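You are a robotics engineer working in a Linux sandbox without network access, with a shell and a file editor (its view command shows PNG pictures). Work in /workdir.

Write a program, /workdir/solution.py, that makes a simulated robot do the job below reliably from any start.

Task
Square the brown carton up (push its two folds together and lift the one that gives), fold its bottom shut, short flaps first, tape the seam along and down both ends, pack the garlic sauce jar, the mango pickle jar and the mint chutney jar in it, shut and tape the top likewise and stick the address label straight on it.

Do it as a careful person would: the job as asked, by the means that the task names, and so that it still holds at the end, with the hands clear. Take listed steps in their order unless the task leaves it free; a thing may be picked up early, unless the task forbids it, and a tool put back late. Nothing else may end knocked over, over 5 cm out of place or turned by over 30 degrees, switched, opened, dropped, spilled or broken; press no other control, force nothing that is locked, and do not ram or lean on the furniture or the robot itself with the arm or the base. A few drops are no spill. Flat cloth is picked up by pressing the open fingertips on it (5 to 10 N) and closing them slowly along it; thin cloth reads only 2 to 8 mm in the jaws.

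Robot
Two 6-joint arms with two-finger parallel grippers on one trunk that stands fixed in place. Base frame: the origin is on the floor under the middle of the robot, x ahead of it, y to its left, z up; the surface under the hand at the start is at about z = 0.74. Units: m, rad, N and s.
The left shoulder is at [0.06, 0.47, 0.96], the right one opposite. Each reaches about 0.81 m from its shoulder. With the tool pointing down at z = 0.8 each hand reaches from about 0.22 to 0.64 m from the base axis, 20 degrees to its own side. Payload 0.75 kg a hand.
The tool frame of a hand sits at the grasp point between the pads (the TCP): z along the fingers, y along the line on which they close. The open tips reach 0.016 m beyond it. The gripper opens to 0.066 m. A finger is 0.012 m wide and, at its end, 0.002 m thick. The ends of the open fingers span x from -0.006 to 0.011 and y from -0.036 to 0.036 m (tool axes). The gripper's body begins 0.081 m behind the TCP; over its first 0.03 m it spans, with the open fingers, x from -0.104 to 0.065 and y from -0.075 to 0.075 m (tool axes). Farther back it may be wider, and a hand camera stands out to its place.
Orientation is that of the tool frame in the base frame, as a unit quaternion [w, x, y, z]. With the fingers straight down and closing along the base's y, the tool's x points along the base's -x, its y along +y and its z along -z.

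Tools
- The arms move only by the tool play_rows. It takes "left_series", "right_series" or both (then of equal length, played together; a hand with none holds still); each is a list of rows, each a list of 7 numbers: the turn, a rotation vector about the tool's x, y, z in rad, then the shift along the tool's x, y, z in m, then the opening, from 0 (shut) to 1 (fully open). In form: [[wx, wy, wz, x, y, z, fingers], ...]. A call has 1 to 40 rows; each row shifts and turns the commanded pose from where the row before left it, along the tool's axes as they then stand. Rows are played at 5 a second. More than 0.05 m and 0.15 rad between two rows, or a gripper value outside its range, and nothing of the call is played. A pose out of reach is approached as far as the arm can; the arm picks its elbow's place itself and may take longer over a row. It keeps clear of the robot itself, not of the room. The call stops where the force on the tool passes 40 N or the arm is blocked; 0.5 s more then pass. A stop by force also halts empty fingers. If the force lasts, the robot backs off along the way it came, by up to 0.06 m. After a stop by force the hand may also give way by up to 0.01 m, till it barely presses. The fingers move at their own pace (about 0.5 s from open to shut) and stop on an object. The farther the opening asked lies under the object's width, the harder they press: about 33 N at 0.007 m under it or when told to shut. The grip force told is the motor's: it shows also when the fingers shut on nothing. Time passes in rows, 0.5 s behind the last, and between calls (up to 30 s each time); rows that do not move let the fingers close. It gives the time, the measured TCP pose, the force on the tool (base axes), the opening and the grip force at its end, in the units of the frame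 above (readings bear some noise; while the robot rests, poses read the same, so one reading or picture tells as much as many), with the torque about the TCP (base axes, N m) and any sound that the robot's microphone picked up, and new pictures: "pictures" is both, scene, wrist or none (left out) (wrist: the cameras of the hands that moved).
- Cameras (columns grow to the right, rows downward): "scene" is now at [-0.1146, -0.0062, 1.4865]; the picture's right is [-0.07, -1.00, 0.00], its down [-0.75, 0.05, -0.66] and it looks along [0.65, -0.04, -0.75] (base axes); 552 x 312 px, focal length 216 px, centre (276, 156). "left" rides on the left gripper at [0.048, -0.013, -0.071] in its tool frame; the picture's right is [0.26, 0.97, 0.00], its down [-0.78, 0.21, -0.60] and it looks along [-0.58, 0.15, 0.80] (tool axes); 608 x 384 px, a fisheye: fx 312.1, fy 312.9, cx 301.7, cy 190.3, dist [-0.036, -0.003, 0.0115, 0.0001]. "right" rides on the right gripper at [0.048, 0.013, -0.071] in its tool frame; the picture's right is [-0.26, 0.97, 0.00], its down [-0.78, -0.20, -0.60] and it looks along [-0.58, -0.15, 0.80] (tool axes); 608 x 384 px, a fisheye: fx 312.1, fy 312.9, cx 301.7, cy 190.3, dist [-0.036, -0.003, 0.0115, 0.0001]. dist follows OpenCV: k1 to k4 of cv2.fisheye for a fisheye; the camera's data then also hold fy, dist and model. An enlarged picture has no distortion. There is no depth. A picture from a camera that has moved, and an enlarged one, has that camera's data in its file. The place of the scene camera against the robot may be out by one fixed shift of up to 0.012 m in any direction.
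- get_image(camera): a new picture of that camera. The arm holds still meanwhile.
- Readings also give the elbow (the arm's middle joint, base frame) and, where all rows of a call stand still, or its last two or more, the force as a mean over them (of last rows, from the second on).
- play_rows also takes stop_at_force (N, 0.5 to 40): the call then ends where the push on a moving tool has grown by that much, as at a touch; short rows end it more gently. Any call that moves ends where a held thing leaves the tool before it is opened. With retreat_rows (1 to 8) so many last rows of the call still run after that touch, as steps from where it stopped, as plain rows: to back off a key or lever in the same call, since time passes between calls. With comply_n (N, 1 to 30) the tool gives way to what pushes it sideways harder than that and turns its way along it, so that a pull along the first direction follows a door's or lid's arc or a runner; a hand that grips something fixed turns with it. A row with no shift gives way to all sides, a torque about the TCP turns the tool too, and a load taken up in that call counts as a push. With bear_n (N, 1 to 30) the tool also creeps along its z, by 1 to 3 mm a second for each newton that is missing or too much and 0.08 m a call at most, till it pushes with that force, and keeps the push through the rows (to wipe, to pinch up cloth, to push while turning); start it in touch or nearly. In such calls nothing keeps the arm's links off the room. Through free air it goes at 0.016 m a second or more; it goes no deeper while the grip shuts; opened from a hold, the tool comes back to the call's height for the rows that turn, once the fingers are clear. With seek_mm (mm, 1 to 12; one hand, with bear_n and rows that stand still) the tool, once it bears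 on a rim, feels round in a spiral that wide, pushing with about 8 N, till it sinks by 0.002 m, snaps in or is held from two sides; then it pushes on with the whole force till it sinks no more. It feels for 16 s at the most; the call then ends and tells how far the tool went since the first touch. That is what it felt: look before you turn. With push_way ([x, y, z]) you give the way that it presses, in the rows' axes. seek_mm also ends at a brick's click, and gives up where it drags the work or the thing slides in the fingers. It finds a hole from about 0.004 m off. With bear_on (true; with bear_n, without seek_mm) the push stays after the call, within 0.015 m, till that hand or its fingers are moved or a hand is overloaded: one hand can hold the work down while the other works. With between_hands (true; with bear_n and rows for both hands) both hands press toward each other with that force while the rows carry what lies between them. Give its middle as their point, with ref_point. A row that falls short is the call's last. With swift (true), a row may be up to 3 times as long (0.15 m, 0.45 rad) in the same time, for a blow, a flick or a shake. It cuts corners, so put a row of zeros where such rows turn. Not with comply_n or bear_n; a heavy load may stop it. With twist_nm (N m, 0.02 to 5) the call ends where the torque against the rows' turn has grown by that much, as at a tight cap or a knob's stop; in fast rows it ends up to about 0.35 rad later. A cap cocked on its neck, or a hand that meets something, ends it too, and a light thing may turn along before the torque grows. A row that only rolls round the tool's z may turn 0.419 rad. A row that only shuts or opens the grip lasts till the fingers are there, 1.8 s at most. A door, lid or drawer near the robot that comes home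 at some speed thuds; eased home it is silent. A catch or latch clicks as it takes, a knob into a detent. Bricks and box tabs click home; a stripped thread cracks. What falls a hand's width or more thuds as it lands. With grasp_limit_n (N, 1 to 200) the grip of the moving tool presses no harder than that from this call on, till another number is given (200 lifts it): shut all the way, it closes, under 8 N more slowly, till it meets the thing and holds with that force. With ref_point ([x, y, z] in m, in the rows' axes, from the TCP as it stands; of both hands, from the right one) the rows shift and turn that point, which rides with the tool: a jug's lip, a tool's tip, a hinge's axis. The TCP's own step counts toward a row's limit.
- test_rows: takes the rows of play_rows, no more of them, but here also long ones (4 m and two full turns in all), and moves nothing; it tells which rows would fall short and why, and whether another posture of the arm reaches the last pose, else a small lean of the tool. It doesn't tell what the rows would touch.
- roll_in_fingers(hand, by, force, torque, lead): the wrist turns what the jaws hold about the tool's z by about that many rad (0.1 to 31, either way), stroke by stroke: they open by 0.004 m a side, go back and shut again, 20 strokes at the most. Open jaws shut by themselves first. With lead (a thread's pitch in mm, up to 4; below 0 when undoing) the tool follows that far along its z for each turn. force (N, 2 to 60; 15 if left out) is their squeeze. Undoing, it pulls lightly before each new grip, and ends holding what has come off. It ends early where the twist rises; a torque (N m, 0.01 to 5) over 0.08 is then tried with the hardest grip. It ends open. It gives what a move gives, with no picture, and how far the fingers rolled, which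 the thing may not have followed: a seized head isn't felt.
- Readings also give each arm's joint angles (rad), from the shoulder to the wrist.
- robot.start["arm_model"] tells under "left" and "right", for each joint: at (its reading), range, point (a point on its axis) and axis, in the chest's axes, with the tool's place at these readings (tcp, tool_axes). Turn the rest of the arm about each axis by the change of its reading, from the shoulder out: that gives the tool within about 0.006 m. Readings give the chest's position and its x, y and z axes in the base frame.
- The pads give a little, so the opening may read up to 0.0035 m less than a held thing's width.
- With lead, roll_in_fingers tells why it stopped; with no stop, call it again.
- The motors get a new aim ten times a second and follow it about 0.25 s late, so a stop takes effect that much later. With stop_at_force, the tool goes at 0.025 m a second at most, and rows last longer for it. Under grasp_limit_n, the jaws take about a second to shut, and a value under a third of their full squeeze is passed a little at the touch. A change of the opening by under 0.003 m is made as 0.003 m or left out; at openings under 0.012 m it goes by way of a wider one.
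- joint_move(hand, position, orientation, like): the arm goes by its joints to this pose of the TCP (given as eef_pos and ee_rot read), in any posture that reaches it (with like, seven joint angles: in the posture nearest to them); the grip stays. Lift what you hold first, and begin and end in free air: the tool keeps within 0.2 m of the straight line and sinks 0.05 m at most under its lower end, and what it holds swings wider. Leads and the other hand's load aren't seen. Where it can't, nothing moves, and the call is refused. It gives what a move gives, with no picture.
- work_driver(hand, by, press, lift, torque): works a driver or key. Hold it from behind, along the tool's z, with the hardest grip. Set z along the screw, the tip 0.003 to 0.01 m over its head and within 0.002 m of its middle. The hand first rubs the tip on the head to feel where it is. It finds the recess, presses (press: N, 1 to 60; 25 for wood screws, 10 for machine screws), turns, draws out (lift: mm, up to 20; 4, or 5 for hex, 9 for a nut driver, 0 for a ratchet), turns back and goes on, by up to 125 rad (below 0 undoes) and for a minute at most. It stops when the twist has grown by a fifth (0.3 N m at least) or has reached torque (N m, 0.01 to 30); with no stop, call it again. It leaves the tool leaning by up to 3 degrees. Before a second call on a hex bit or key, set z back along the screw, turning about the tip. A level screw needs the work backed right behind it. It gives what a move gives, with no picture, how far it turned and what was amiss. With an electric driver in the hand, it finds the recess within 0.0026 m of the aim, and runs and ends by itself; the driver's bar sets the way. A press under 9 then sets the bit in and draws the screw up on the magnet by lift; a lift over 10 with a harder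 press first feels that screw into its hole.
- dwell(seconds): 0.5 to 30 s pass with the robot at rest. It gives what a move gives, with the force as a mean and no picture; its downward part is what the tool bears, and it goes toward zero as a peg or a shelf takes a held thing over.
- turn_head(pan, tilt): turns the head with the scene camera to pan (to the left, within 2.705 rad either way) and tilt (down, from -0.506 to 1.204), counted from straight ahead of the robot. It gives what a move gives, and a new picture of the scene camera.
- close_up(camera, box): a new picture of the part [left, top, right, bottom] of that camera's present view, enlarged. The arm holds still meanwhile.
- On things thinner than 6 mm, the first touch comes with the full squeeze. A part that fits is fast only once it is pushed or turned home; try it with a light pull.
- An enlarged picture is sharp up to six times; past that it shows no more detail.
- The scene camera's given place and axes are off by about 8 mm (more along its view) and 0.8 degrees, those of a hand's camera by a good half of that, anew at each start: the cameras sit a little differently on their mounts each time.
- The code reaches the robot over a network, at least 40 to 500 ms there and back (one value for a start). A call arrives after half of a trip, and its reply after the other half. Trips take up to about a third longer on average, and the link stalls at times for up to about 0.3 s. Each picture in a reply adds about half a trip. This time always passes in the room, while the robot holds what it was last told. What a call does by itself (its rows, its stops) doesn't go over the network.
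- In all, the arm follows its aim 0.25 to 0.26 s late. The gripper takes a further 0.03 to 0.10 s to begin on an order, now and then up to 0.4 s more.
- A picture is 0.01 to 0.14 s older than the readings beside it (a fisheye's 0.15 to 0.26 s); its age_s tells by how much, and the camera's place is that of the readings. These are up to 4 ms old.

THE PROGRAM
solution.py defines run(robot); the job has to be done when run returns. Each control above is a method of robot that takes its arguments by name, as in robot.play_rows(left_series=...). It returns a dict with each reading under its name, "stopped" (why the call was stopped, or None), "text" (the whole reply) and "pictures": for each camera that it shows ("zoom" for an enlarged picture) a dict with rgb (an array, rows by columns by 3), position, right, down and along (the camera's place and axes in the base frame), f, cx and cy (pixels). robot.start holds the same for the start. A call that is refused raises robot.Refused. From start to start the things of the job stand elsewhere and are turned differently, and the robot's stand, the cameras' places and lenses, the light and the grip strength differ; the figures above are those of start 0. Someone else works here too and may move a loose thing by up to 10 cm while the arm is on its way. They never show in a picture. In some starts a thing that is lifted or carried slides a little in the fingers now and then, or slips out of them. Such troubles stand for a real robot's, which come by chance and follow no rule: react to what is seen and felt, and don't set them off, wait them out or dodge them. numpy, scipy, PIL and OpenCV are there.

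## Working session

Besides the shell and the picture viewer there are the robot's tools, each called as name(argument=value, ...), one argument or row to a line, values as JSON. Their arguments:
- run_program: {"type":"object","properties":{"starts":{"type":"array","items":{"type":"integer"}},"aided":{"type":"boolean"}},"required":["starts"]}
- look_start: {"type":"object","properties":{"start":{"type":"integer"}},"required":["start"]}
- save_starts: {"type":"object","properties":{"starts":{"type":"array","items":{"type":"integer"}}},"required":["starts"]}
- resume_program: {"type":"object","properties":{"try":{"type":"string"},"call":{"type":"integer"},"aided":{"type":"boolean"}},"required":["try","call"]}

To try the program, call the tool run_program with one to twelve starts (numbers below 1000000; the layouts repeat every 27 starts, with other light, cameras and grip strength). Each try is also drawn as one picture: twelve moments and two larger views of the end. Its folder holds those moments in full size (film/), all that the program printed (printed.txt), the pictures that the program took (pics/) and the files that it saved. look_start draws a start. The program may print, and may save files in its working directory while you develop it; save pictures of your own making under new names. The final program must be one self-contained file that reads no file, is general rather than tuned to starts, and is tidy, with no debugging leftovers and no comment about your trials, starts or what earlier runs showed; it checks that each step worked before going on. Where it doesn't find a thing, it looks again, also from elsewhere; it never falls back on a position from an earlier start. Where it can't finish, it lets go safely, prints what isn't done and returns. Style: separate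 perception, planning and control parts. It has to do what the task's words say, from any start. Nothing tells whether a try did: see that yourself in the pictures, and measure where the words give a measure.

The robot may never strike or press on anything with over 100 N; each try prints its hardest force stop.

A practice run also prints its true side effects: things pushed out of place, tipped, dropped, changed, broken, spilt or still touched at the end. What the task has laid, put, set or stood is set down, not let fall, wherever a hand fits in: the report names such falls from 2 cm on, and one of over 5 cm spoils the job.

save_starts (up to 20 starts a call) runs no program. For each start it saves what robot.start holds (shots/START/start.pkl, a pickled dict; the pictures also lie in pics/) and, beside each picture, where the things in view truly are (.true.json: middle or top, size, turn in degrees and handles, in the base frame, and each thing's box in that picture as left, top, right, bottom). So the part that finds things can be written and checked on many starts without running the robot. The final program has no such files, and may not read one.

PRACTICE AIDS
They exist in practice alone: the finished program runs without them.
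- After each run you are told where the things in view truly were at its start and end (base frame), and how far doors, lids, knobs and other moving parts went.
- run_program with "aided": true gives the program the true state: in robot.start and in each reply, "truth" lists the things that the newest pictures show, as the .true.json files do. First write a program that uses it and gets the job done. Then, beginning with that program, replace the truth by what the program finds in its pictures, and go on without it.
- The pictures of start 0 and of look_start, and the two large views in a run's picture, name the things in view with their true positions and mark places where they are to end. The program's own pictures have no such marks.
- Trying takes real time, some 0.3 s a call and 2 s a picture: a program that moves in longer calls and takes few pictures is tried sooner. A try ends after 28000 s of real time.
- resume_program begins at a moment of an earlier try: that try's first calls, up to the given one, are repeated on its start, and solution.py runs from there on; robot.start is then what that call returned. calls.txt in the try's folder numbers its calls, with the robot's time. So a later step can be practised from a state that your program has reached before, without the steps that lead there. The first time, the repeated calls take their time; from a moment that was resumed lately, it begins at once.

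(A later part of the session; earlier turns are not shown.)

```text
truly, parts that move: brown carton left bottom flap turns from 90 (shut) to 0 (open) degrees: 0 at the start, 0 to 90 on the way, 89.7 at the end; brown carton front bottom flap turns from 90 (shut) to 0 (open) degrees: 0 at the start, 0 to 90.3 on the way, 90.1 at the end; brown carton left wall turns from 90 (shut) to 0 (open) degrees: 2 at the start, 2 to 135 on the way, 89.7 at the end; brown carton back bottom flap turns from 90 (shut) to 0 (open) degrees: 0 at the start, -0.1 to 90.3 on the way, 90.1 at the end; brown carton back wall turns from 90 (shut) to 0 (open) degrees: 178 at the start, 45 to 178 on the way, 90.3 at the end; brown carton left top flap turns from 90 (shut) to 0 (open) degrees: 0 at the start, 0 to 0 on the way, 0 at the end; brown carton front top flap turns from 90 (shut) to 0 (open) degrees: 0 at the start, -4.9 to 1.4 on the way, 0.1 at the end; brown carton back top flap turns from 90 (shut) to 0 (open) degrees: 0 at the start, -1.8 to 1.7 on the way, 1.1 at the end
08:42:49 [100] Trouble in squaring the carton up: stopped in row 4 (left hand): the force on the tool passed its limit at 40 
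[123] Trouble in squaring the carton up: stopped in row 4 (left hand): the force on the tool passed its limit at 40 
[196] Trouble in squaring the carton up: stopped in row 4 (left hand): the force on the tool passed its limit at 40 
[392] Trouble in folding the bottom shut: the flaps do not stay down
[572] Trouble in packing the jars: the garlic sauce jar is in the carton, but is not seen to stand
steps 0:144 1:472 2:843 3:1059 4:1120 cpu 85 09:13:56

start 219: the program ran to its end; ended at 1353 s after 748 calls; force stops 0; side effects: carton back top is still touched; picture: runs/086_start219/film.png
truly, at the start (base frame, m): brown carton middle [0.486, -0.062, 0.742], turned -98.0 degrees; garlic sauce jar middle [0.313, 0.415, 0.782], turned -81.0 degrees; brown carton inside top [0.442, -0.056, 0.813], turned -98.0 degrees; mango pickle jar middle [0.325, 0.336, 0.782], turned -81.0 degrees; mint chutney jar middle [0.337, 0.257, 0.782], turned -81.0 degrees; address label middle [0.492, 0.272, 0.815], turned -69.0 degrees; preserves board middle [0.325, 0.336, 0.744], turned -81.0 degrees; label feeder middle [0.523, 0.284, 0.777], turned -69.0 degrees; red napkin middle [0.578, 0.526, 0.755], its own corners [[0.609, 0.56, 0.741], [0.659, 0.51, 0.741], [0.622, 0.448, 0.741], [0.486, 0.602, 0.741]], 32% lying open; brown carton left bottom flap middle [0.409, -0.017, 0.748], turned to 0.0 degrees (shut 90.0, open 0.0); brown carton front bottom flap middle [0.401, -0.051, 0.742], turned to 0.0 degrees (shut 90.0, open 0.0); brown carton back bottom flap middle [0.382, -0.19, 0.751], turned to 0.0 degrees (shut 90.0, open 0.0); brown carton left wall middle [0.491, -0.027, 0.748], turned to 2.0 degrees (shut 90.0, open 0.0); brown carton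 back wall middle [0.468, -0.201, 0.751], turned to 178.0 degrees (shut 90.0, open 0.0); brown carton left top flap middle [0.573, -0.038, 0.748], turned to 0.0 degrees (shut 90.0, open 0.0); brown carton front top flap middle [0.572, -0.074, 0.742], turned to 0.0 degrees (shut 90.0, open 0.0)
truly, at the end (base frame, m): brown carton middle [0.432, -0.089, 0.792], turned -45.0 degrees; garlic sauce jar middle [0.37, -0.076, 0.78], turned 6.0 degrees; brown carton inside top [0.381, -0.14, 0.748], turned -45.0 degrees; mango pickle jar middle [0.446, -0.144, 0.78], turned 54.0 degrees; address label middle [0.492, 0.272, 0.815], turned -69.0 degrees; brown carton left top flap middle [0.331, -0.09, 0.842], turned to 86.2 degrees (shut 90.0, open 0.0); brown carton left wall middle [0.305, -0.065, 0.792], turned to 89.6 degrees (shut 90.0, open 0.0); brown carton back top flap middle [0.348, -0.174, 0.869], turned to 43.0 degrees (shut 90.0, open 0.0); brown carton front top flap middle [0.415, -0.106, 0.87], turned to 41.9 degrees (shut 90.0, open 0.0); brown carton back wall middle [0.33, -0.191, 0.793], turned to 90.4 degrees (shut 90.0, open 0.0); brown carton back bottom flap middle [0.356, -0.166, 0.742], turned to 90.0 degrees (shut 90.0, open 0.0); brown carton right top flap middle [0.431, -0.19, 0.842], turned to 86.3 degrees (shut 90.0, open 0.0); brown carton right wall middle [0.457, -0.216, 0.792], turned to 89.6 degrees (shut 90.0, open 0.0); red tape gun middle [0.456, -0.391, 0.769], turned -12.0 degrees
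truly, parts that move: brown carton left bottom flap turns from 90 (shut) to 0 (open) degrees: 0 at the start, 0 to 90 on the way, 89.7 at the end; brown carton front bottom flap turns from 90 (shut) to 0 (open) degrees: 0 at the start, 0 to 90.4 on the way, 90 at the end; brown carton back bottom flap turns from 90 (shut) to 0 (open) degrees: 0 at the start, -1.3 to 90.3 on the way, 90 at the end; brown carton left wall turns from 90 (shut) to 0 (open) degrees: 2 at the start, 2 to 135 on the way, 89.6 at the end; brown carton back wall turns from 90 (shut) to 0 (open) degrees: 178 at the start, 45 to 178 on the way, 90.4 at the end; brown carton left top flap turns from 90 (shut) to 0 (open) degrees: 0 at the start, 0 to 95.7 on the way, 86.2 at the end; brown carton front top flap turns from 90 (shut) to 0 (open) degrees: 0 at the start, -1.6 to 88.6 on the way, 41.9 at the end; brown carton right bottom flap turns from 90 (shut) to 0 (open) degrees: -0 at the start, -0 to 90 on the way, 89.7 at the end
08:42:49 [565] Trouble in packing the jars: the garlic sauce jar is not to be seen
[588] Trouble in packing the jars: the garlic sauce jar is not to be seen
[610] Trouble in packing the jars: the garlic sauce jar is not to be seen
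[720] Trouble in folding the top shut: a pose was out of reach
steps 0:136 1:222 2:368 3:714 4:768 5:1120 6:1337 cpu 81 09:19:52

start 220: the program ran to its end; ended at 1351 s after 623 calls; force stops 0; side effects: carton back top is still touched; carton front top is still touched; tape gun is still touched; picture: runs/086_start220/film.png
truly, at the start (base frame, m): brown carton middle [0.438, -0.125, 0.742], turned -83.0 degrees; garlic sauce jar middle [0.33, 0.068, 0.782], turned 88.0 degrees; brown carton inside top [0.394, -0.13, 0.813], turned -83.0 degrees; mango pickle jar middle [0.332, 0.148, 0.782], turned 88.0 degrees; mint chutney jar middle [0.335, 0.228, 0.782], turned 88.0 degrees; address label middle [0.459, 0.218, 0.815], turned -82.0 degrees; brown carton left bottom flap middle [0.352, -0.099, 0.748], turned to 0.0 degrees (shut 90.0, open 0.0); label feeder middle [0.492, 0.223, 0.777], turned -82.0 degrees; brown carton front bottom flap middle [0.353, -0.135, 0.742], turned to 0.0 degrees (shut 90.0, open 0.0); brown carton left wall middle [0.434, -0.09, 0.748], turned to 2.0 degrees (shut 90.0, open 0.0); brown carton back bottom flap middle [0.369, -0.274, 0.751], turned to 0.0 degrees (shut 90.0, open 0.0); brown carton back wall middle [0.455, -0.263, 0.751], turned to 178.0 degrees (shut 90.0, open 0.0); brown carton left top flap middle [0.516, -0.08, 0.748], turned to 0.0 degrees (shut 90.0, open 0.0); brown carton front top flap middle [0.524, -0.114, 0.742], turned to 0.0 degrees (shut 90.0, open 0.0); preserves board middle [0.332, 0.148, 0.744], turned 88.0 degrees; brown carton back top flap middle [0.541, -0.253, 0.751], turned to 0.0 degrees (shut 90.0, open 0.0)
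truly, at the end (base frame, m): brown carton middle [0.437, -0.091, 0.792], turned -45.0 degrees; mango pickle jar middle [0.453, -0.148, 0.78], turned -152.0 degrees; mint chutney jar middle [0.373, -0.082, 0.78], turned -153.0 degrees; address label middle [0.459, 0.218, 0.815], turned -82.0 degrees; brown carton left top flap middle [0.336, -0.091, 0.839], turned to 89.7 degrees (shut 90.0, open 0.0); red tape gun middle [0.552, -0.309, 0.92], turned 136.0 degrees; brown carton left wall middle [0.311, -0.066, 0.792], turned to 89.9 degrees (shut 90.0, open 0.0); brown carton back top flap middle [0.361, -0.167, 0.843], turned to 90.1 degrees (shut 90.0, open 0.0); brown carton front top flap middle [0.412, -0.116, 0.843], turned to 90.1 degrees (shut 90.0, open 0.0); brown carton left bottom flap middle [0.336, -0.091, 0.745], turned to 89.7 degrees (shut 90.0, open 0.0); brown carton back wall middle [0.335, -0.192, 0.792], turned to 90.1 degrees (shut 90.0, open 0.0); brown carton front bottom flap middle [0.412, -0.116, 0.742], turned to 90.0 degrees (shut 90.0, open 0.0); brown carton right top flap middle [0.436, -0.192, 0.839], turned to 89.7 degrees (shut 90.0, open 0.0); brown carton right bottom flap middle [0.436, -0.192, 0.745], turned to 89.7 degrees (shut 90.0, open 0.0); brown carton right wall middle [0.461, -0.217, 0.792], turned to 89.9 degrees (shut 90.0, open 0.0); preserves board middle [0.332, 0.148, 0.744], turned 88.0 degrees
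truly, parts that move: brown carton left bottom flap turns from 90 (shut) to 0 (open) degrees: 0 at the start, 0 to 90 on the way, 89.7 at the end; brown carton front bottom flap turns from 90 (shut) to 0 (open) degrees: 0 at the start, 0 to 90.3 on the way, 90 at the end; brown carton left wall turns from 90 (shut) to 0 (open) degrees: 2 at the start, 2 to 135 on the way, 89.9 at the end; brown carton back bottom flap turns from 90 (shut) to 0 (open) degrees: 0 at the start, -0.2 to 90.3 on the way, 90 at the end; brown carton back wall turns from 90 (shut) to 0 (open) degrees: 178 at the start, 45 to 178 on the way, 90.1 at the end; brown carton left top flap turns from 90 (shut) to 0 (open) degrees: 0 at the start, 0 to 89.8 on the way, 89.7 at the end; brown carton front top flap turns from 90 (shut) to 0 (open) degrees: 0 at the start, -0.7 to 90.2 on the way, 90.1 at the end; brown carton back top flap turns from 90 (shut) to 0 (open) degrees: 0 at the start, -0.9 to 90.1 on the way, 90.1 at the end
08:42:49 [364] Trouble in packing the jars: the garlic sauce jar is in the carton, but is not seen to stand
[382] Trouble in packing the jars: the mango pickle jar is not to be seen
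[399] Trouble in packing the jars: the mango pickle jar is not to be seen
steps 0:164 1:268 2:499 3:723 4:782 5:1049 6:1256 cpu 94 09:18:38

start 221: the program ran to its end; ended at 438 s after 220 calls; force stops 0; side effects: none; picture: runs/086_start221/film.png
truly, at the start (base frame, m): brown carton middle [0.456, -0.092, 0.742], turned -88.0 degrees; garlic sauce jar middle [0.414, 0.3, 0.782], turned -101.0 degrees; brown carton inside top [0.411, -0.093, 0.813], turned -88.0 degrees; mango pickle jar middle [0.398, 0.222, 0.782], turned -101.0 degrees; mint chutney jar middle [0.382, 0.143, 0.782], turned -101.0 degrees; address label middle [0.523, 0.158, 0.815], turned -84.0 degrees; brown carton left bottom flap middle [0.372, -0.059, 0.748], turned to 0.0 degrees (shut 90.0, open 0.0); brown carton front bottom flap middle [0.37, -0.094, 0.742], turned to 0.0 degrees (shut 90.0, open 0.0); brown carton left wall middle [0.455, -0.057, 0.748], turned to 2.0 degrees (shut 90.0, open 0.0); preserves board middle [0.398, 0.222, 0.744], turned -101.0 degrees; brown carton back bottom flap middle [0.374, -0.234, 0.751], turned to 0.0 degrees (shut 90.0, open 0.0); brown carton back wall middle [0.46, -0.232, 0.751], turned to 178.0 degrees (shut 90.0, open 0.0); brown carton left top flap middle [0.537, -0.054, 0.748], turned to 0.0 degrees (shut 90.0, open 0.0); label feeder middle [0.556, 0.162, 0.777], turned -84.0 degrees; brown carton front top flap middle [0.542, -0.089, 0.742], turned to 0.0 degrees (shut 90.0, open 0.0); brown carton back top flap middle [0.546, -0.229, 0.751], turned to 0.0 degrees (shut 90.0, open 0.0)
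truly, at the end (base frame, m): garlic sauce jar middle [0.414, 0.3, 0.782], turned -101.0 degrees; mango pickle jar middle [0.398, 0.222, 0.782], turned -101.0 degrees; mint chutney jar middle [0.382, 0.143, 0.782], turned -101.0 degrees; address label middle [0.523, 0.158, 0.815], turned -84.0 degrees; brown carton back wall middle [0.284, -0.464, 0.914], turned to 90.5 degrees (shut 90.0, open 0.0); brown carton back top flap middle [0.369, -0.462, 0.932], turned to -1.0 degrees (shut 90.0, open 0.0); brown carton back bottom flap middle [0.202, -0.467, 0.89], turned to 12.6 degrees (shut 90.0, open 0.0); brown carton left bottom flap middle [0.25, -0.413, 0.818], turned to 83.0 degrees (shut 90.0, open 0.0); brown carton right wall middle [0.295, -0.585, 0.872], turned to 89.5 degrees (shut 90.0, open 0.0); brown carton left wall middle [0.302, -0.378, 0.819], turned to 89.5 degrees (shut 90.0, open 0.0); brown carton right top flap middle [0.376, -0.583, 0.888], turned to 0.2 degrees (shut 90.0, open 0.0); brown carton left top flap middle [0.382, -0.377, 0.836], turned to 0.5 degrees (shut 90.0, open 0.0); brown carton front bottom flap middle [0.228, -0.497, 0.774], turned to 22.6 degrees (shut 90.0, open 0.0); red tape gun middle [0.421, -0.535, 0.769], turned 11.0 degrees; striped tea towel middle [-0.034, 0.68, 0.987], its own corners [[0.107, 0.687, 0.862], [-0.168, 0.693, 0.861], [-0.168, 0.671, 0.87], [0.106, 0.675, 0.869]], 6% lying open; preserves board middle [0.398, 0.222, 0.744], turned -101.0 degrees
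truly, parts that move: brown carton left bottom flap turns from 90 (shut) to 0 (open) degrees: 0 at the start, 0 to 95.1 on the way, 83 at the end; brown carton front bottom flap turns from 90 (shut) to 0 (open) degrees: 0 at the start, 0 to 40.6 on the way, 22.6 at the end; brown carton left wall turns from 90 (shut) to 0 (open) degrees: 2 at the start, 2 to 135 on the way, 89.5 at the end; brown carton back bottom flap turns from 90 (shut) to 0 (open) degrees: 0 at the start, -0.3 to 24.5 on the way, 12.6 at the end; brown carton back wall turns from 90 (shut) to 0 (open) degrees: 178 at the start, 45 to 178 on the way, 90.5 at the end; brown carton left top flap turns from 90 (shut) to 0 (open) degrees: 0 at the start, 0 to 0.5 on the way, 0.5 at the end; brown carton front top flap turns from 90 (shut) to 0 (open) degrees: 0 at the start, -3.6 to 1.5 on the way, 0.3 at the end; brown carton back top flap turns from 90 (shut) to 0 (open) degrees: 0 at the start, -1.5 to 9.3 on the way, -1 at the end
08:43:50 [191] Trouble in folding the bottom shut: the carton is not to be seen as it should be
[198] Trouble in folding the bottom shut: the tape gun is not to be seen
[206] Trouble in folding the bottom shut: the tape gun is not to be seen
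[213] Trouble in folding the bottom shut: the tape gun is not to be seen
[220] Trouble in folding the bottom shut: the tape gun is not to be seen
steps 0:165 1:275 cpu 36 08:55:11

start 223: the program ran to its end; ended at 1352 s after 618 calls; force stops 1, the hardest at 40 N; side effects: carton front top is still touched; tape gun is still touched; picture: runs/086_start223/film.png
truly, at the start (base frame, m): brown carton middle [0.456, 0.012, 0.742], turned -129.0 degrees; garlic sauce jar middle [0.302, 0.353, 0.782], turned -56.0 degrees; brown carton inside top [0.421, 0.041, 0.813], turned -129.0 degrees; mango pickle jar middle [0.347, 0.287, 0.782], turned -56.0 degrees; mint chutney jar middle [0.392, 0.221, 0.782], turned -56.0 degrees; address label middle [0.526, 0.277, 0.815], turned -59.0 degrees; brown carton back bottom flap middle [0.3, -0.041, 0.751], turned to 0.0 degrees (shut 90.0, open 0.0); preserves board middle [0.347, 0.287, 0.744], turned -56.0 degrees; brown carton right bottom flap middle [0.281, -0.071, 0.744], turned to -0.0 degrees (shut 90.0, open 0.0); brown carton back wall middle [0.367, -0.096, 0.751], turned to 178.0 degrees (shut 90.0, open 0.0); brown carton front bottom flap middle [0.389, 0.067, 0.742], turned to 0.0 degrees (shut 90.0, open 0.0); label feeder middle [0.554, 0.294, 0.777], turned -59.0 degrees; brown carton left bottom flap middle [0.414, 0.092, 0.748], turned to 0.0 degrees (shut 90.0, open 0.0); brown carton back top flap middle [0.434, -0.151, 0.751], turned to 0.0 degrees (shut 90.0, open 0.0); brown carton left wall middle [0.478, 0.039, 0.748], turned to 2.0 degrees (shut 90.0, open 0.0); brown carton front top flap middle [0.523, -0.042, 0.742], turned to 0.0 degrees (shut 90.0, open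 0.0)
truly, at the end (base frame, m): brown carton middle [0.436, -0.087, 0.792], turned -46.0 degrees; garlic sauce jar middle [0.376, -0.068, 0.78], turned -6.0 degrees; mango pickle jar middle [0.449, -0.145, 0.78], turned 45.0 degrees; address label middle [0.526, 0.277, 0.815], turned -59.0 degrees; brown carton front top flap middle [0.41, -0.112, 0.843], turned to 90.2 degrees (shut 90.0, open 0.0); red tape gun middle [0.222, 0.025, 0.945], turned -44.0 degrees; brown carton left top flap middle [0.335, -0.085, 0.839], turned to 89.9 degrees (shut 90.0, open 0.0); brown carton back top flap middle [0.358, -0.162, 0.843], turned to 90.1 degrees (shut 90.0, open 0.0); brown carton right top flap middle [0.433, -0.188, 0.839], turned to 89.9 degrees (shut 90.0, open 0.0); brown carton front bottom flap middle [0.41, -0.112, 0.742], turned to 90.0 degrees (shut 90.0, open 0.0); brown carton left wall middle [0.31, -0.06, 0.792], turned to 89.8 degrees (shut 90.0, open 0.0); brown carton left bottom flap middle [0.335, -0.085, 0.745], turned to 89.7 degrees (shut 90.0, open 0.0); brown carton back wall middle [0.332, -0.186, 0.792], turned to 90.2 degrees (shut 90.0, open 0.0); brown carton right bottom flap middle [0.433, -0.188, 0.745], turned to 89.7 degrees (shut 90.0, open 0.0); carton leaflet middle [0.717, -0.06, 0.873], turned -85.0 degrees; preserves board middle [0.347, 0.287, 0.744], turned -56.0 degrees
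truly, parts that move: brown carton back bottom flap turns from 90 (shut) to 0 (open) degrees: 0 at the start, -1.3 to 90.3 on the way, 90 at the end; brown carton right bottom flap turns from 90 (shut) to 0 (open) degrees: -0 at the start, -0 to 91.5 on the way, 89.7 at the end; brown carton back wall turns from 90 (shut) to 0 (open) degrees: 178 at the start, 45 to 178 on the way, 90.2 at the end; brown carton front bottom flap turns from 90 (shut) to 0 (open) degrees: 0 at the start, 0 to 90.3 on the way, 90 at the end; brown carton left bottom flap turns from 90 (shut) to 0 (open) degrees: 0 at the start, 0 to 94.9 on the way, 89.7 at the end; brown carton back top flap turns from 90 (shut) to 0 (open) degrees: 0 at the start, -0.7 to 90.3 on the way, 90.1 at the end; brown carton left wall turns from 90 (shut) to 0 (open) degrees: 2 at the start, 2 to 135 on the way, 89.8 at the end; brown carton front top flap turns from 90 (shut) to 0 (open) degrees: 0 at the start, -6.6 to 90.3 on the way, 90.2 at the end
08:43:17 [324] Trouble in turning the carton over: stopped in row 26 (left hand): the force on the tool passed its limit at 4
[553] Trouble in taping the top: the tape gun has slipped out of the right hand
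steps 0:153 1:257 2:505 3:708 4:768 5:996 6:1172 cpu 104 09:18:29

start 225: the program ran to its end; ended at 649 s after 347 calls; force stops 0; side effects: none; picture: runs/086_start225/film.png
truly, at the start (base frame, m): brown carton middle [0.46, -0.098, 0.742], turned -114.0 degrees; garlic sauce jar middle [0.309, 0.339, 0.782], turned -67.0 degrees; brown carton inside top [0.419, -0.08, 0.813], turned -114.0 degrees; mango pickle jar middle [0.34, 0.265, 0.782], turned -67.0 degrees; mint chutney jar middle [0.371, 0.191, 0.782], turned -67.0 degrees; address label middle [0.494, 0.209, 0.815], turned -93.0 degrees; brown carton left bottom flap middle [0.399, -0.032, 0.748], turned to 0.0 degrees (shut 90.0, open 0.0); brown carton front bottom flap middle [0.381, -0.063, 0.742], turned to 0.0 degrees (shut 90.0, open 0.0); brown carton left wall middle [0.474, -0.066, 0.748], turned to 2.0 degrees (shut 90.0, open 0.0); brown carton back bottom flap middle [0.324, -0.191, 0.751], turned to 0.0 degrees (shut 90.0, open 0.0); brown carton back wall middle [0.403, -0.226, 0.751], turned to 178.0 degrees (shut 90.0, open 0.0); brown carton left top flap middle [0.55, -0.1, 0.748], turned to 0.0 degrees (shut 90.0, open 0.0); brown carton front top flap middle [0.539, -0.133, 0.742], turned to 0.0 degrees (shut 90.0, open 0.0); preserves board middle [0.34, 0.265, 0.744], turned -67.0 degrees; label feeder middle [0.527, 0.207, 0.777], turned -93.0 degrees; brown carton back top flap middle [0.482, -0.261, 0.751], turned to 0.0 degrees (shut 90.0, open 0.0)
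truly, at the end (base frame, m): brown carton middle [0.528, -0.152, 0.792], turned -72.0 degrees; garlic sauce jar middle [0.309, 0.339, 0.782], turned -67.0 degrees; mango pickle jar middle [0.34, 0.265, 0.782], turned -67.0 degrees; mint chutney jar middle [0.371, 0.191, 0.782], turned -67.0 degrees; address label middle [0.494, 0.209, 0.815], turned -93.0 degrees; brown carton back top flap middle [0.395, -0.196, 0.879], turned to 5.4 degrees (shut 90.0, open 0.0); brown carton right top flap middle [0.492, -0.276, 0.875], turned to -0.0 degrees (shut 90.0, open 0.0); preserves board middle [0.34, 0.265, 0.744], turned -67.0 degrees; red tape gun middle [0.445, -0.46, 0.769], turned -11.0 degrees; striped tea towel middle [-0.034, 0.68, 0.987], its own corners [[0.107, 0.687, 0.862], [-0.168, 0.693, 0.861], [-0.168, 0.671, 0.87], [0.105, 0.675, 0.869]], 6% lying open; brown carton back wall middle [0.391, -0.197, 0.792], turned to 90.4 degrees (shut 90.0, open 0.0); brown carton right wall middle [0.492, -0.276, 0.792], turned to 89.6 degrees (shut 90.0, open 0.0); brown carton front top flap middle [0.529, -0.152, 0.879], turned to -1.4 degrees (shut 90.0, open 0.0); brown carton left top flap middle [0.427, -0.073, 0.875], turned to -0.0 degrees (shut 90.0, open 0.0); brown carton right bottom flap middle [0.481, -0.242, 0.746], turned to 89.8 degrees (shut 90.0, open 0.0)
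truly, parts that move: brown carton left bottom flap turns from 90 (shut) to 0 (open) degrees: 0 at the start, 0 to 94.6 on the way, 89.8 at the end; brown carton front bottom flap turns from 90 (shut) to 0 (open) degrees: 0 at the start, -1.3 to 90.3 on the way, 90.1 at the end; brown carton left wall turns from 90 (shut) to 0 (open) degrees: 2 at the start, 2 to 135 on the way, 89.6 at the end; brown carton back bottom flap turns from 90 (shut) to 0 (open) degrees: 0 at the start, -1.5 to 90.3 on the way, 90.1 at the end; brown carton back wall turns from 90 (shut) to 0 (open) degrees: 178 at the start, 45 to 178 on the way, 90.4 at the end; brown carton left top flap turns from 90 (shut) to 0 (open) degrees: 0 at the start, 0 to 0 on the way, -0 at the end; brown carton front top flap turns from 90 (shut) to 0 (open) degrees: 0 at the start, -1.5 to 3 on the way, -1.4 at the end; brown carton back top flap turns from 90 (shut) to 0 (open) degrees: 0 at the start, -0.6 to 7 on the way, 5.4 at the end
08:43:17 [274] Trouble in turning the carton over: the carton has not turned
[310] Trouble in turning the carton over: the right hand has missed the carton
[326] Trouble in turning the carton over: the right hand has missed the carton
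[338] Trouble in turning the carton over: the carton is not to be seen as it should be
[347] Trouble in turning the carton over: the carton is not to be seen as it should be
steps 0:132 1:210 2:352 3:518 cpu 55 09:01:54

start 228: the program ran to its end; ended at 1262 s after 684 calls; force stops 0; side effects: none; picture: runs/086_start228/film.png
truly, at the start (base frame, m): brown carton middle [0.401, -0.125, 0.742], turned -99.0 degrees; garlic sauce jar middle [0.355, 0.078, 0.782], turned 95.0 degrees; brown carton inside top [0.357, -0.118, 0.813], turned -99.0 degrees; mango pickle jar middle [0.348, 0.158, 0.782], turned 95.0 degrees; mint chutney jar middle [0.341, 0.238, 0.782], turned 95.0 degrees; address label middle [0.542, 0.202, 0.815], turned -77.0 degrees; preserves board middle [0.348, 0.158, 0.744], turned 95.0 degrees; label feeder middle [0.574, 0.21, 0.777], turned -77.0 degrees; brown carton left bottom flap middle [0.325, -0.077, 0.748], turned to 0.0 degrees (shut 90.0, open 0.0); brown carton front bottom flap middle [0.316, -0.111, 0.742], turned to 0.0 degrees (shut 90.0, open 0.0); brown carton left wall middle [0.407, -0.09, 0.748], turned to 2.0 degrees (shut 90.0, open 0.0); brown carton back bottom flap middle [0.294, -0.249, 0.751], turned to 0.0 degrees (shut 90.0, open 0.0); brown carton back wall middle [0.379, -0.263, 0.751], turned to 178.0 degrees (shut 90.0, open 0.0); brown carton left top flap middle [0.488, -0.103, 0.748], turned to 0.0 degrees (shut 90.0, open 0.0); brown carton front top flap middle [0.486, -0.138, 0.742], turned to 0.0 degrees (shut 90.0, open 0.0); brown carton back top flap middle [0.464, -0.276, 0.751], turned to 0.0 degrees (shut 90.0, open 0.0)
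truly, at the end (base frame, m): brown carton middle [0.429, -0.08, 0.792], turned -45.0 degrees; address label middle [0.401, -0.101, 0.845], turned -133.0 degrees; brown carton back top flap middle [0.354, -0.156, 0.843], turned to 89.9 degrees (shut 90.0, open 0.0); brown carton back wall middle [0.329, -0.182, 0.792], turned to 90.2 degrees (shut 90.0, open 0.0); brown carton right top flap middle [0.43, -0.181, 0.839], turned to 89.9 degrees (shut 90.0, open 0.0); red tape gun middle [0.448, -0.452, 0.769], turned 6.0 degrees; brown carton right wall middle [0.455, -0.206, 0.792], turned to 89.8 degrees (shut 90.0, open 0.0); brown carton front top flap middle [0.404, -0.105, 0.843], turned to 90.2 degrees (shut 90.0, open 0.0); brown carton left top flap middle [0.328, -0.081, 0.839], turned to 89.9 degrees (shut 90.0, open 0.0); preserves board middle [0.348, 0.158, 0.744], turned 95.0 degrees
truly, parts that move: brown carton left bottom flap turns from 90 (shut) to 0 (open) degrees: 0 at the start, 0 to 95.3 on the way, 89.7 at the end; brown carton front bottom flap turns from 90 (shut) to 0 (open) degrees: 0 at the start, 0 to 90.3 on the way, 90 at the end; brown carton left wall turns from 90 (shut) to 0 (open) degrees: 2 at the start, 2 to 135 on the way, 89.8 at the end; brown carton back bottom flap turns from 90 (shut) to 0 (open) degrees: 0 at the start, 0 to 90.3 on the way, 90 at the end; brown carton back wall turns from 90 (shut) to 0 (open) degrees: 178 at the start, 45 to 178 on the way, 90.2 at the end; brown carton left top flap turns from 90 (shut) to 0 (open) degrees: 0 at the start, 0 to 92.8 on the way, 89.9 at the end; brown carton front top flap turns from 90 (shut) to 0 (open) degrees: 0 at the start, -0.8 to 90.3 on the way, 90.2 at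 the end; brown carton back top flap turns from 90 (shut) to 0 (open) degrees: 0 at the start, -1.4 to 90.4 on the way, 89.9 at the end
08:43:18 [218] Trouble in folding the bottom shut: the flaps do not stay down
[378] Trouble in packing the jars: the garlic sauce jar is in the carton, but is not seen to stand
[684] The carton is packed, taped and labelled.
steps 0:127 1:210 2:428 3:620 4:668 5:851 6:1001 7:1178 8:1262 cpu 91 09:18:15

start 233: the program ran to its end; ended at 400 s after 208 calls; force stops 0; side effects: none; picture: runs/086_start233/film.png
truly, at the start (base frame, m): brown carton middle [0.471, -0.099, 0.742], turned -62.0 degrees; garlic sauce jar middle [0.416, 0.319, 0.782], turned -101.0 degrees; brown carton inside top [0.431, -0.12, 0.813], turned -62.0 degrees; mango pickle jar middle [0.401, 0.241, 0.782], turned -101.0 degrees; mint chutney jar middle [0.385, 0.162, 0.782], turned -101.0 degrees; address label middle [0.572, 0.152, 0.815], turned -80.0 degrees; brown carton left bottom flap middle [0.381, -0.107, 0.748], turned to 0.0 degrees (shut 90.0, open 0.0); preserves board middle [0.401, 0.241, 0.744], turned -101.0 degrees; brown carton front bottom flap middle [0.394, -0.14, 0.742], turned to 0.0 degrees (shut 90.0, open 0.0); brown carton left wall middle [0.454, -0.068, 0.748], turned to 2.0 degrees (shut 90.0, open 0.0); brown carton left top flap middle [0.527, -0.03, 0.748], turned to 0.0 degrees (shut 90.0, open 0.0); label feeder middle [0.604, 0.157, 0.777], turned -80.0 degrees; brown carton back bottom flap middle [0.46, -0.263, 0.751], turned to 0.0 degrees (shut 90.0, open 0.0); brown carton front top flap middle [0.547, -0.059, 0.742], turned to 0.0 degrees (shut 90.0, open 0.0); brown carton back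 wall middle [0.536, -0.223, 0.751], turned to 178.0 degrees (shut 90.0, open 0.0)
truly, at the end (base frame, m): brown carton middle [0.305, -0.054, 0.861], turned -98.0 degrees; garlic sauce jar middle [0.416, 0.319, 0.782], turned -101.0 degrees; brown carton inside top [0.376, -0.064, 0.906], turned -98.0 degrees; mango pickle jar middle [0.401, 0.241, 0.782], turned -101.0 degrees; mint chutney jar middle [0.385, 0.162, 0.782], turned -101.0 degrees; address label middle [0.572, 0.152, 0.815], turned -80.0 degrees; brown carton left bottom flap middle [0.385, 0.006, 0.912], turned to 83.8 degrees (shut 90.0, open 0.0); brown carton front bottom flap middle [0.319, -0.056, 0.944], turned to 24.9 degrees (shut 90.0, open 0.0); brown carton left wall middle [0.391, 0.041, 0.861], turned to 89.5 degrees (shut 90.0, open 0.0); brown carton back bottom flap middle [0.435, -0.073, 0.946], turned to 18.9 degrees (shut 90.0, open 0.0); brown carton right bottom flap middle [0.366, -0.135, 0.913], turned to 82.0 degrees (shut 90.0, open 0.0); brown carton back wall middle [0.447, -0.075, 0.861], turned to 90.5 degrees (shut 90.0, open 0.0); brown carton left top flap middle [0.391, 0.041, 0.779], turned to 0.0 degrees (shut 90.0, open 0.0); brown carton front top flap middle [0.305, -0.054, 0.775], turned to 0.0 degrees (shut 90.0, open 0.0); brown carton right wall middle [0.361, -0.17, 0.861], turned to 89.5 degrees (shut 90.0, open 0.0); brown carton back top flap middle [0.447, -0.075, 0.775], turned to -0.3 degrees (shut 90.0, open 0.0)
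truly, parts that move: brown carton left bottom flap turns from 90 (shut) to 0 (open) degrees: 0 at the start, 0 to 83.8 on the way, 83.8 at the end; brown carton front bottom flap turns from 90 (shut) to 0 (open) degrees: 0 at the start, 0 to 24.9 on the way, 24.9 at the end; brown carton left wall turns from 90 (shut) to 0 (open) degrees: 2 at the start, 2 to 135 on the way, 89.5 at the end; brown carton left top flap turns from 90 (shut) to 0 (open) degrees: 0 at the start, 0 to 0 on the way, 0 at the end; brown carton back bottom flap turns from 90 (shut) to 0 (open) degrees: 0 at the start, 0 to 18.9 on the way, 18.9 at the end; brown carton front top flap turns from 90 (shut) to 0 (open) degrees: 0 at the start, -1 to 1.5 on the way, 0 at the end; brown carton back wall turns from 90 (shut) to 0 (open) degrees: 178 at the start, 45 to 178 on the way, 90.5 at the end; brown carton back top flap turns from 90 (shut) to 0 (open) degrees: 0 at the start, -0.6 to 1.7 on the way, -0.3 at the end
08:43:49 [204] Trouble in folding the bottom shut: a pose was out of reach
[205] Trouble in folding the bottom shut: the right hand cannot reach [ 0.521 -0.292  1.23 ]
[206] Trouble in folding the bottom shut: the right hand cannot reach [ 0.521 -0.292  1.23 ]
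[207] Trouble in folding the bottom shut: the right hand cannot reach [ 0.521 -0.292  1.23 ]
[208] Trouble in folding the bottom shut: the right hand cannot reach [ 0.521 -0.292  1.23 ]
steps 0:146 1:235 cpu 29 08:53:52

start 238: the program ran to its end; ended at 1352 s after 634 calls; force stops 0; side effects: parcel garlic is still touched; picture: runs/086_start238/film.png
truly, at the start (base frame, m): brown carton middle [0.449, -0.103, 0.742], turned -82.0 degrees; garlic sauce jar middle [0.356, 0.08, 0.782], turned 76.0 degrees; brown carton inside top [0.405, -0.109, 0.813], turned -82.0 degrees; mango pickle jar middle [0.375, 0.157, 0.782], turned 76.0 degrees; mint chutney jar middle [0.394, 0.235, 0.782], turned 76.0 degrees; address label middle [0.533, 0.276, 0.815], turned -114.0 degrees; brown carton left bottom flap middle [0.363, -0.079, 0.748], turned to 0.0 degrees (shut 90.0, open 0.0); brown carton front bottom flap middle [0.364, -0.114, 0.742], turned to 0.0 degrees (shut 90.0, open 0.0); brown carton left wall middle [0.445, -0.068, 0.748], turned to 2.0 degrees (shut 90.0, open 0.0); brown carton back bottom flap middle [0.382, -0.253, 0.751], turned to 0.0 degrees (shut 90.0, open 0.0); brown carton back wall middle [0.468, -0.241, 0.751], turned to 178.0 degrees (shut 90.0, open 0.0); brown carton left top flap middle [0.526, -0.057, 0.748], turned to 0.0 degrees (shut 90.0, open 0.0); preserves board middle [0.375, 0.157, 0.744], turned 76.0 degrees; brown carton front top flap middle [0.535, -0.091, 0.742], turned to 0.0 degrees (shut 90.0, open 0.0); label feeder middle [0.563, 0.263, 0.777], turned -114.0 degrees; brown carton back top flap middle [0.553, -0.23, 0.751], turned to 0.0 degrees (shut 90.0, open 0.0)
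truly, at the end (base frame, m): brown carton middle [0.479, -0.158, 0.792], turned -74.0 degrees; garlic sauce jar middle [0.376, -0.192, 0.964], turned -148.0 degrees; brown carton inside top [0.409, -0.177, 0.748], turned -74.0 degrees; mango pickle jar middle [0.375, 0.157, 0.782], turned 76.0 degrees; mint chutney jar middle [0.394, 0.235, 0.782], turned 76.0 degrees; address label middle [0.533, 0.276, 0.815], turned -114.0 degrees; brown carton back top flap middle [0.341, -0.197, 0.879], turned to 1.0 degrees (shut 90.0, open 0.0); brown carton front top flap middle [0.479, -0.158, 0.879], turned to -0.1 degrees (shut 90.0, open 0.0); brown carton right top flap middle [0.438, -0.281, 0.875], turned to -0.0 degrees (shut 90.0, open 0.0); brown carton left top flap middle [0.381, -0.075, 0.875], turned to 0.1 degrees (shut 90.0, open 0.0); brown carton back wall middle [0.34, -0.197, 0.792], turned to 90.3 degrees (shut 90.0, open 0.0); brown carton right wall middle [0.438, -0.281, 0.792], turned to 89.7 degrees (shut 90.0, open 0.0); brown carton left wall middle [0.381, -0.075, 0.792], turned to 89.7 degrees (shut 90.0, open 0.0); brown carton back bottom flap middle [0.375, -0.188, 0.742], turned to 90.1 degrees (shut 90.0, open 0.0); brown carton right bottom flap middle [0.429, -0.246, 0.746], turned to 89.8 degrees (shut 90.0, open 0.0); brown carton front bottom flap middle [0.444, -0.168, 0.742], turned to 90.0 degrees (shut 90.0, open 0.0)
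truly, parts that move: brown carton left bottom flap turns from 90 (shut) to 0 (open) degrees: 0 at the start, 0 to 94.8 on the way, 89.8 at the end; brown carton front bottom flap turns from 90 (shut) to 0 (open) degrees: 0 at the start, 0 to 90.4 on the way, 90 at the end; brown carton left wall turns from 90 (shut) to 0 (open) degrees: 2 at the start, 2 to 135 on the way, 89.7 at the end; brown carton back bottom flap turns from 90 (shut) to 0 (open) degrees: 0 at the start, -0.7 to 90.3 on the way, 90.1 at the end; brown carton back wall turns from 90 (shut) to 0 (open) degrees: 178 at the start, 45 to 178 on the way, 90.3 at the end; brown carton left top flap turns from 90 (shut) to 0 (open) degrees: 0 at the start, 0 to 0.2 on the way, 0.1 at the end; brown carton front top flap turns from 90 (shut) to 0 (open) degrees: 0 at the start, -1.3 to 1.6 on the way, -0.1 at the end; brown carton back top flap turns from 90 (shut) to 0 (open) degrees: 0 at the start, -0.9 to 1.9 on the way, 1 at the end
08:43:50 [259] Trouble in folding the bottom shut: the flaps do not stay down
[481] Trouble in taping the bottom: the gun's roller does not run as it should
steps 0:156 1:290 2:651 3:1265 4:1323 cpu 89 09:20:40

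start 242: the program ran to its end; ended at 1353 s after 619 calls; force stops 0; side effects: carton back top is still touched; carton front top is still touched; picture: runs/086_start242/film.png
truly, at the start (base frame, m): brown carton middle [0.416, -0.14, 0.742], turned -125.0 degrees; garlic sauce jar middle [0.322, 0.213, 0.782], turned -64.0 degrees; brown carton inside top [0.379, -0.115, 0.813], turned -125.0 degrees; mango pickle jar middle [0.357, 0.141, 0.782], turned -64.0 degrees; mint chutney jar middle [0.392, 0.069, 0.782], turned -64.0 degrees; address label middle [0.538, 0.215, 0.815], turned -124.0 degrees; preserves board middle [0.357, 0.141, 0.744], turned -64.0 degrees; brown carton left bottom flap middle [0.368, -0.065, 0.748], turned to 0.0 degrees (shut 90.0, open 0.0); brown carton front bottom flap middle [0.345, -0.091, 0.742], turned to 0.0 degrees (shut 90.0, open 0.0); brown carton back bottom flap middle [0.265, -0.206, 0.751], turned to 0.0 degrees (shut 90.0, open 0.0); brown carton left wall middle [0.436, -0.112, 0.748], turned to 2.0 degrees (shut 90.0, open 0.0); brown carton back wall middle [0.336, -0.255, 0.751], turned to 178.0 degrees (shut 90.0, open 0.0); label feeder middle [0.566, 0.196, 0.777], turned -124.0 degrees; brown carton left top flap middle [0.504, -0.159, 0.748], turned to 0.0 degrees (shut 90.0, open 0.0); brown carton front top flap middle [0.487, -0.19, 0.742], turned to 0.0 degrees (shut 90.0, open 0.0); brown carton back top flap middle [0.407, -0.305, 0.751], turned to 0.0 degrees (shut 90.0, open 0.0)
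truly, at the end (base frame, m): brown carton middle [0.454, -0.149, 0.792], turned -102.0 degrees; garlic sauce jar middle [0.436, -0.087, 0.78], turned 23.0 degrees; mango pickle jar middle [0.417, -0.192, 0.78], turned 10.0 degrees; mint chutney jar middle [0.356, -0.125, 0.776], turned 42.0 degrees; address label middle [0.538, 0.215, 0.815], turned -124.0 degrees; brown carton front top flap middle [0.433, -0.144, 0.871], turned to 38.0 degrees (shut 90.0, open 0.0); brown carton back top flap middle [0.338, -0.124, 0.869], turned to 44.0 degrees (shut 90.0, open 0.0); brown carton left top flap middle [0.399, -0.064, 0.842], turned to 86.0 degrees (shut 90.0, open 0.0); brown carton right top flap middle [0.369, -0.203, 0.842], turned to 86.1 degrees (shut 90.0, open 0.0); brown carton back wall middle [0.314, -0.118, 0.792], turned to 90.1 degrees (shut 90.0, open 0.0); brown carton left wall middle [0.406, -0.029, 0.792], turned to 89.9 degrees (shut 90.0, open 0.0); brown carton right wall middle [0.361, -0.238, 0.792], turned to 89.9 degrees (shut 90.0, open 0.0); brown carton back bottom flap middle [0.349, -0.126, 0.742], turned to 90.0 degrees (shut 90.0, open 0.0); brown carton left bottom flap middle [0.399, -0.064, 0.745], turned to 89.7 degrees (shut 90.0, open 0.0); preserves board middle [0.357, 0.141, 0.744], turned -64.0 degrees; carton leaflet middle [0.751, -0.176, 0.873], turned -83.0 degrees
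truly, parts that move: brown carton left bottom flap turns from 90 (shut) to 0 (open) degrees: 0 at the start, 0 to 90 on the way, 89.7 at the end; brown carton front bottom flap turns from 90 (shut) to 0 (open) degrees: 0 at the start, 0 to 90.3 on the way, 90 at the end; brown carton back bottom flap turns from 90 (shut) to 0 (open) degrees: 0 at the start, -0.5 to 90.3 on the way, 90 at the end; brown carton left wall turns from 90 (shut) to 0 (open) degrees: 2 at the start, 2 to 135 on the way, 89.9 at the end; brown carton back wall turns from 90 (shut) to 0 (open) degrees: 178 at the start, 45 to 178 on the way, 90.1 at the end; brown carton left top flap turns from 90 (shut) to 0 (open) degrees: 0 at the start, 0 to 86 on the way, 86 at the end; brown carton front top flap turns from 90 (shut) to 0 (open) degrees: 0 at the start, -1.3 to 38 on the way, 38 at the end; brown carton back top flap turns from 90 (shut) to 0 (open) degrees: 0 at the start, -1.4 to 44 on the way, 44 at the end
08:43:46 [272] Trouble in folding the bottom shut: the flaps do not stay down
[507] Trouble in packing the jars: the garlic sauce jar is in the carton, but is not seen to stand
steps 0:148 1:299 2:632 3:824 4:876 5:1096 cpu 110 09:17:45
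```

View /workdir/runs/086_start228/film.png

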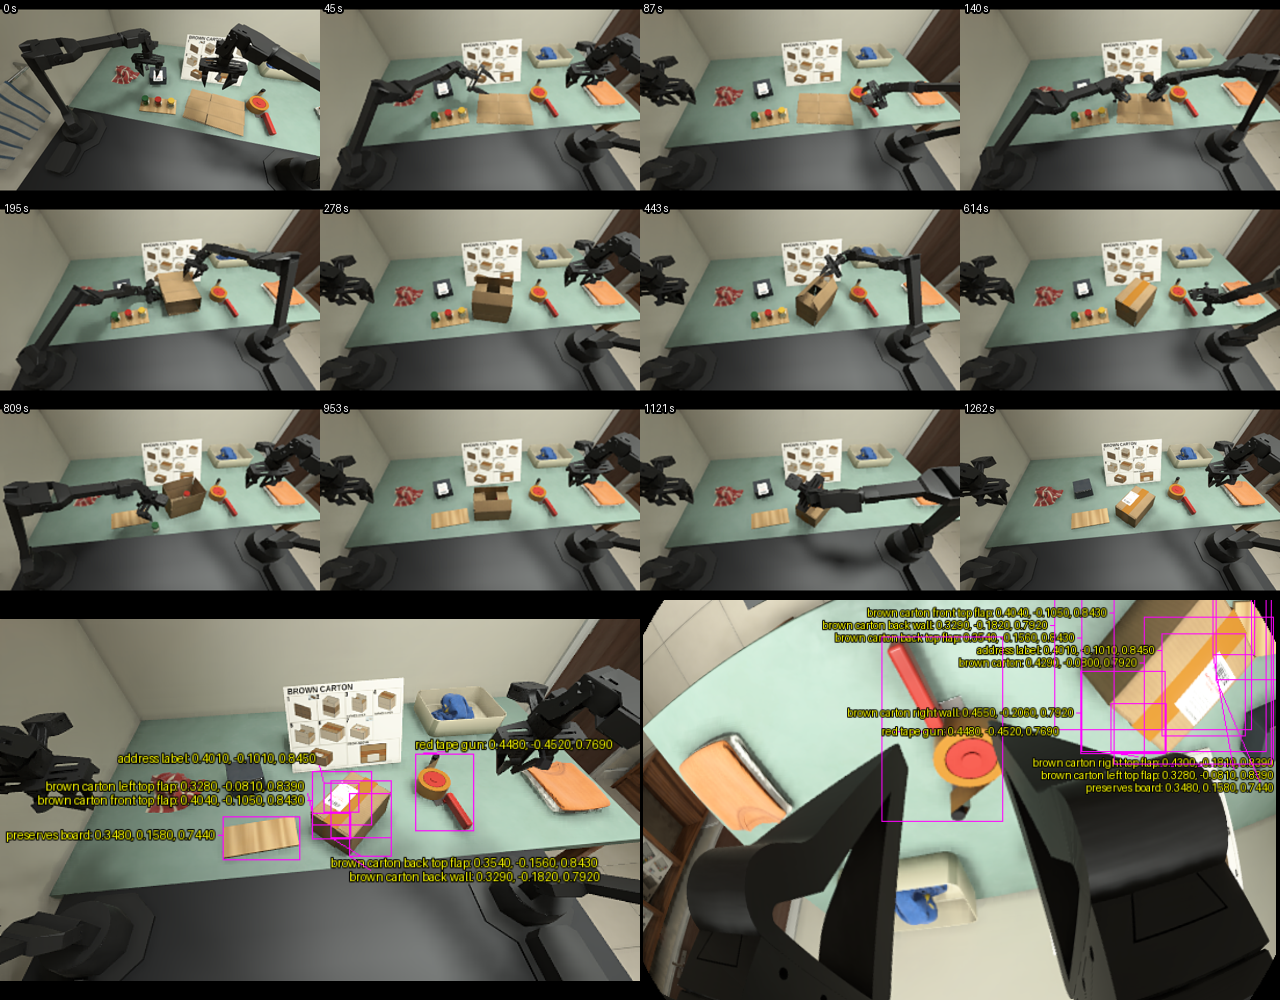

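```bash
cd /workdir
cat > tmp/v.sh <<'E'
#!/bin/bash
# v.sh run start from to [grep -v pattern]
sed -n "/== $3/,/== $4/p" /workdir/runs/$1_start$2/log.txt | grep -v "> start\|> bring\|${5:-zzzz}" | sed 's/ lo\[[0-9, -]*\]//; s/z\[[^]]*\]//; s/  */ /g' | cut -c1-${W:-150}
E
chmod +x tmp/v.sh; for n in 216 233; do echo "--$n"; grep -A60 "== folding" runs/086_start$n/log.txt | grep "follow\|find_carton\|hook\|fold_\|PRINT\|carry" | sed 's/ lo\[[0-9, -]*\]//; s/z\[[^]]*\]//; s/  */ /g; s/F\[[^]]*\]//g; s/ stands//' | cut -c1-130 | head -22; done
```

```text
--216
 121 223 > carry (375 -60 861) y-92.0 sq88 lies up[0, 0, 0, 0]
 132 248 find_carton (377 -54 861) y-92.0 sq93 up[4, 1, -2, 1] | TRUE (373 -57 861) y-92.1 sq86 
 132 248 > fold_shorts
 140 269 find_carton (375 -54 861) y-91.0 sq91 up[3, 47, -3, 47] | TRUE (371 -56 861) y-91.4 sq89 lb46 rb45 
 140 269 > hook_longs
 143 280 follow l e(0 -0 2)  g66 r e(-2 -2 -1)  g66| TRUE (371 -56 861) y-91.4 sq89 lb46 rb45 
 147 289 follow l e(-0 -0 -0)  g66 r e(0 0 2)  g66| TRUE (372 -59 861) y-105.9 sq90 bb10 fb17 lb78 rb82 
 148 291 follow l e(-1 -2 0)  g66 r e(1 0 -1)  g66| TRUE (372 -59 861) y-105.9 sq90 bb10 fb17 lb78 rb82 
 150 298 find_carton (376 -57 861) y-106.1 sq89 up[14, 78, 14, 80] | TRUE (371 -59 861) y-105.9 sq90 bb10 fb17 rb82 
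 150 298 > hook_longs
 153 310 follow l e(1 -2 0)  g66 r e(0 -2 -1)  g66| TRUE (372 -59 861) y-105.9 sq90 bb10 fb17 lb78 rb82 
 154 316 follow l e(-0 -1 0)  g66 r e(0 0 0)  g66| TRUE (364 -58 861) y-116.4 sq89 bb13 bt-1 fb25 lb85 rb81 
 155 318 follow l e(-1 -1 1)  g66 r e(2 1 -2)  g66| TRUE (364 -58 861) y-116.4 sq89 bb13 bt-1 fb25 lb85 rb81 
 157 326 find_carton (365 -56 861) y-117.0 sq90 up[13, 72, 23, 90] | TRUE (364 -58 861) y-116.4 sq89 bb13 fb25 rb81 
 157 326 > carry (375 -60 861) y-92.0 sq90 up[13, 72, 23, 90]
 169 346 find_carton (381 -58 861) y-91.5 sq91 up[16, 84, 20, 82] | TRUE (377 -60 861) y-91.7 sq89 bb13 fb24 rb81 
 169 346 > hook_longs
 172 358 follow l e(1 -3 1)  g66 r e(-1 1 1)  g66| TRUE (377 -60 861) y-91.9 sq89 bb13 fb24 lb84 rb81 
 173 365 follow l e(-0 -2 -0)  g66 r e(0 -0 -1)  g66| TRUE (367 -62 861) y-100.6 sq89 bb14 fb27 lb85 rb82 
 174 366 follow l e(1 -0 -1)  g66 r e(1 -0 -1)  g66| TRUE (367 -62 861) y-100.6 sq89 bb14 fb27 lb85 rb82 
 176 374 find_carton (372 -60 861) y-100.3 sq91 up[17, 82, 22, 88] | TRUE (367 -62 861) y-100.6 sq89 bb14 fb27 rb82 
 176 374 > hook_longs
--233
 133 235 > carry (375 -60 861) y-92.0 sq87 lies up[0, 0, 0, 0]
 144 260 find_carton (382 -62 861) y-91.7 sq95 up[0, 1, -2, 1] | TRUE (376 -63 860) y-91.5 sq85 
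 144 260 > fold_shorts
 151 279 find_carton (381 -62 861) y-90.8 sq91 up[4, 49, -3, 46] | TRUE (375 -63 860) y-90.7 sq89 lb46 rb46 
 151 279 > hook_longs
 160 296 follow l e(-1 -1 1)  g66 r e(1 1 3)  g66| TRUE (375 -62 861) y-90.7 sq89 ft2 lb46 rb46 
 161 302 follow l e(-2 -0 -3)  g66 r e(2 1 4)  g66| TRUE (379 -64 861) y-106.9 sq90 bb12 fb12 lb76 rb76 
 162 304 follow l e(-1 2 -3)  g66 r e(2 1 3)  g66| TRUE (379 -64 861) y-106.9 sq90 bb12 fb12 lb76 rb76 
 164 310 find_carton (385 -64 861) y-107.2 sq90 up[15, 78, 8, 80] | TRUE (379 -64 861) y-106.9 sq90 bb12 fb12 rb76 
 164 310 > hook_longs
 172 325 follow l e(0 -1 4)  g66 r e(0 -0 2)  g66| TRUE (379 -64 861) y-106.9 sq90 bb12 bt2 fb12 lb76 rb76 
 173 331 follow l e(-1 0 1)  g66 r e(1 1 1)  g66| TRUE (382 -65 861) y-118.7 sq90 bb18 fb19 lb81 rb80 
 174 332 follow l e(-3 1 -1)  g66 r e(2 0 -2)  g66| TRUE (382 -65 861) y-118.7 sq90 bb18 fb19 lb81 rb80 
 176 338 find_carton (385 -64 861) y-119.4 sq89 up[18, 70, 17, 82] | TRUE (382 -65 861) y-118.4 sq90 bb18 fb19 rb80 
 176 338 > carry (375 -60 861) y-92.0 sq89 up[18, 70, 17, 82]
 189 359 find_carton (383 -64 861) y-91.5 sq90 up[19, 90, 13, 82] | TRUE (377 -64 861) y-91.3 sq90 bb16 fb16 rb79 
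 189 359 > hook_longs
 197 375 follow l e(0 -1 1)  g66 r e(-0 1 1)  g66| TRUE (377 -64 861) y-91.3 sq90 bb16 fb16 lb79 rb79 
 198 381 follow l e(-2 1 -4)  g66 r e(1 2 -1)  g66| TRUE (376 -64 861) y-98.0 sq90 bb19 fb25 lb84 rb82 
 199 382 follow l e(-3 2 -2)  g66 r e(3 1 -1)  g66| TRUE (376 -64 861) y-98.0 sq90 bb19 fb25 lb84 rb82 
 201 388 find_carton (382 -64 861) y-98.2 sq91 up[22, 82, 20, 84] | TRUE (376 -64 861) y-98.0 sq90 bb19 fb25 rb82 
 201 388 > hook_longs
```

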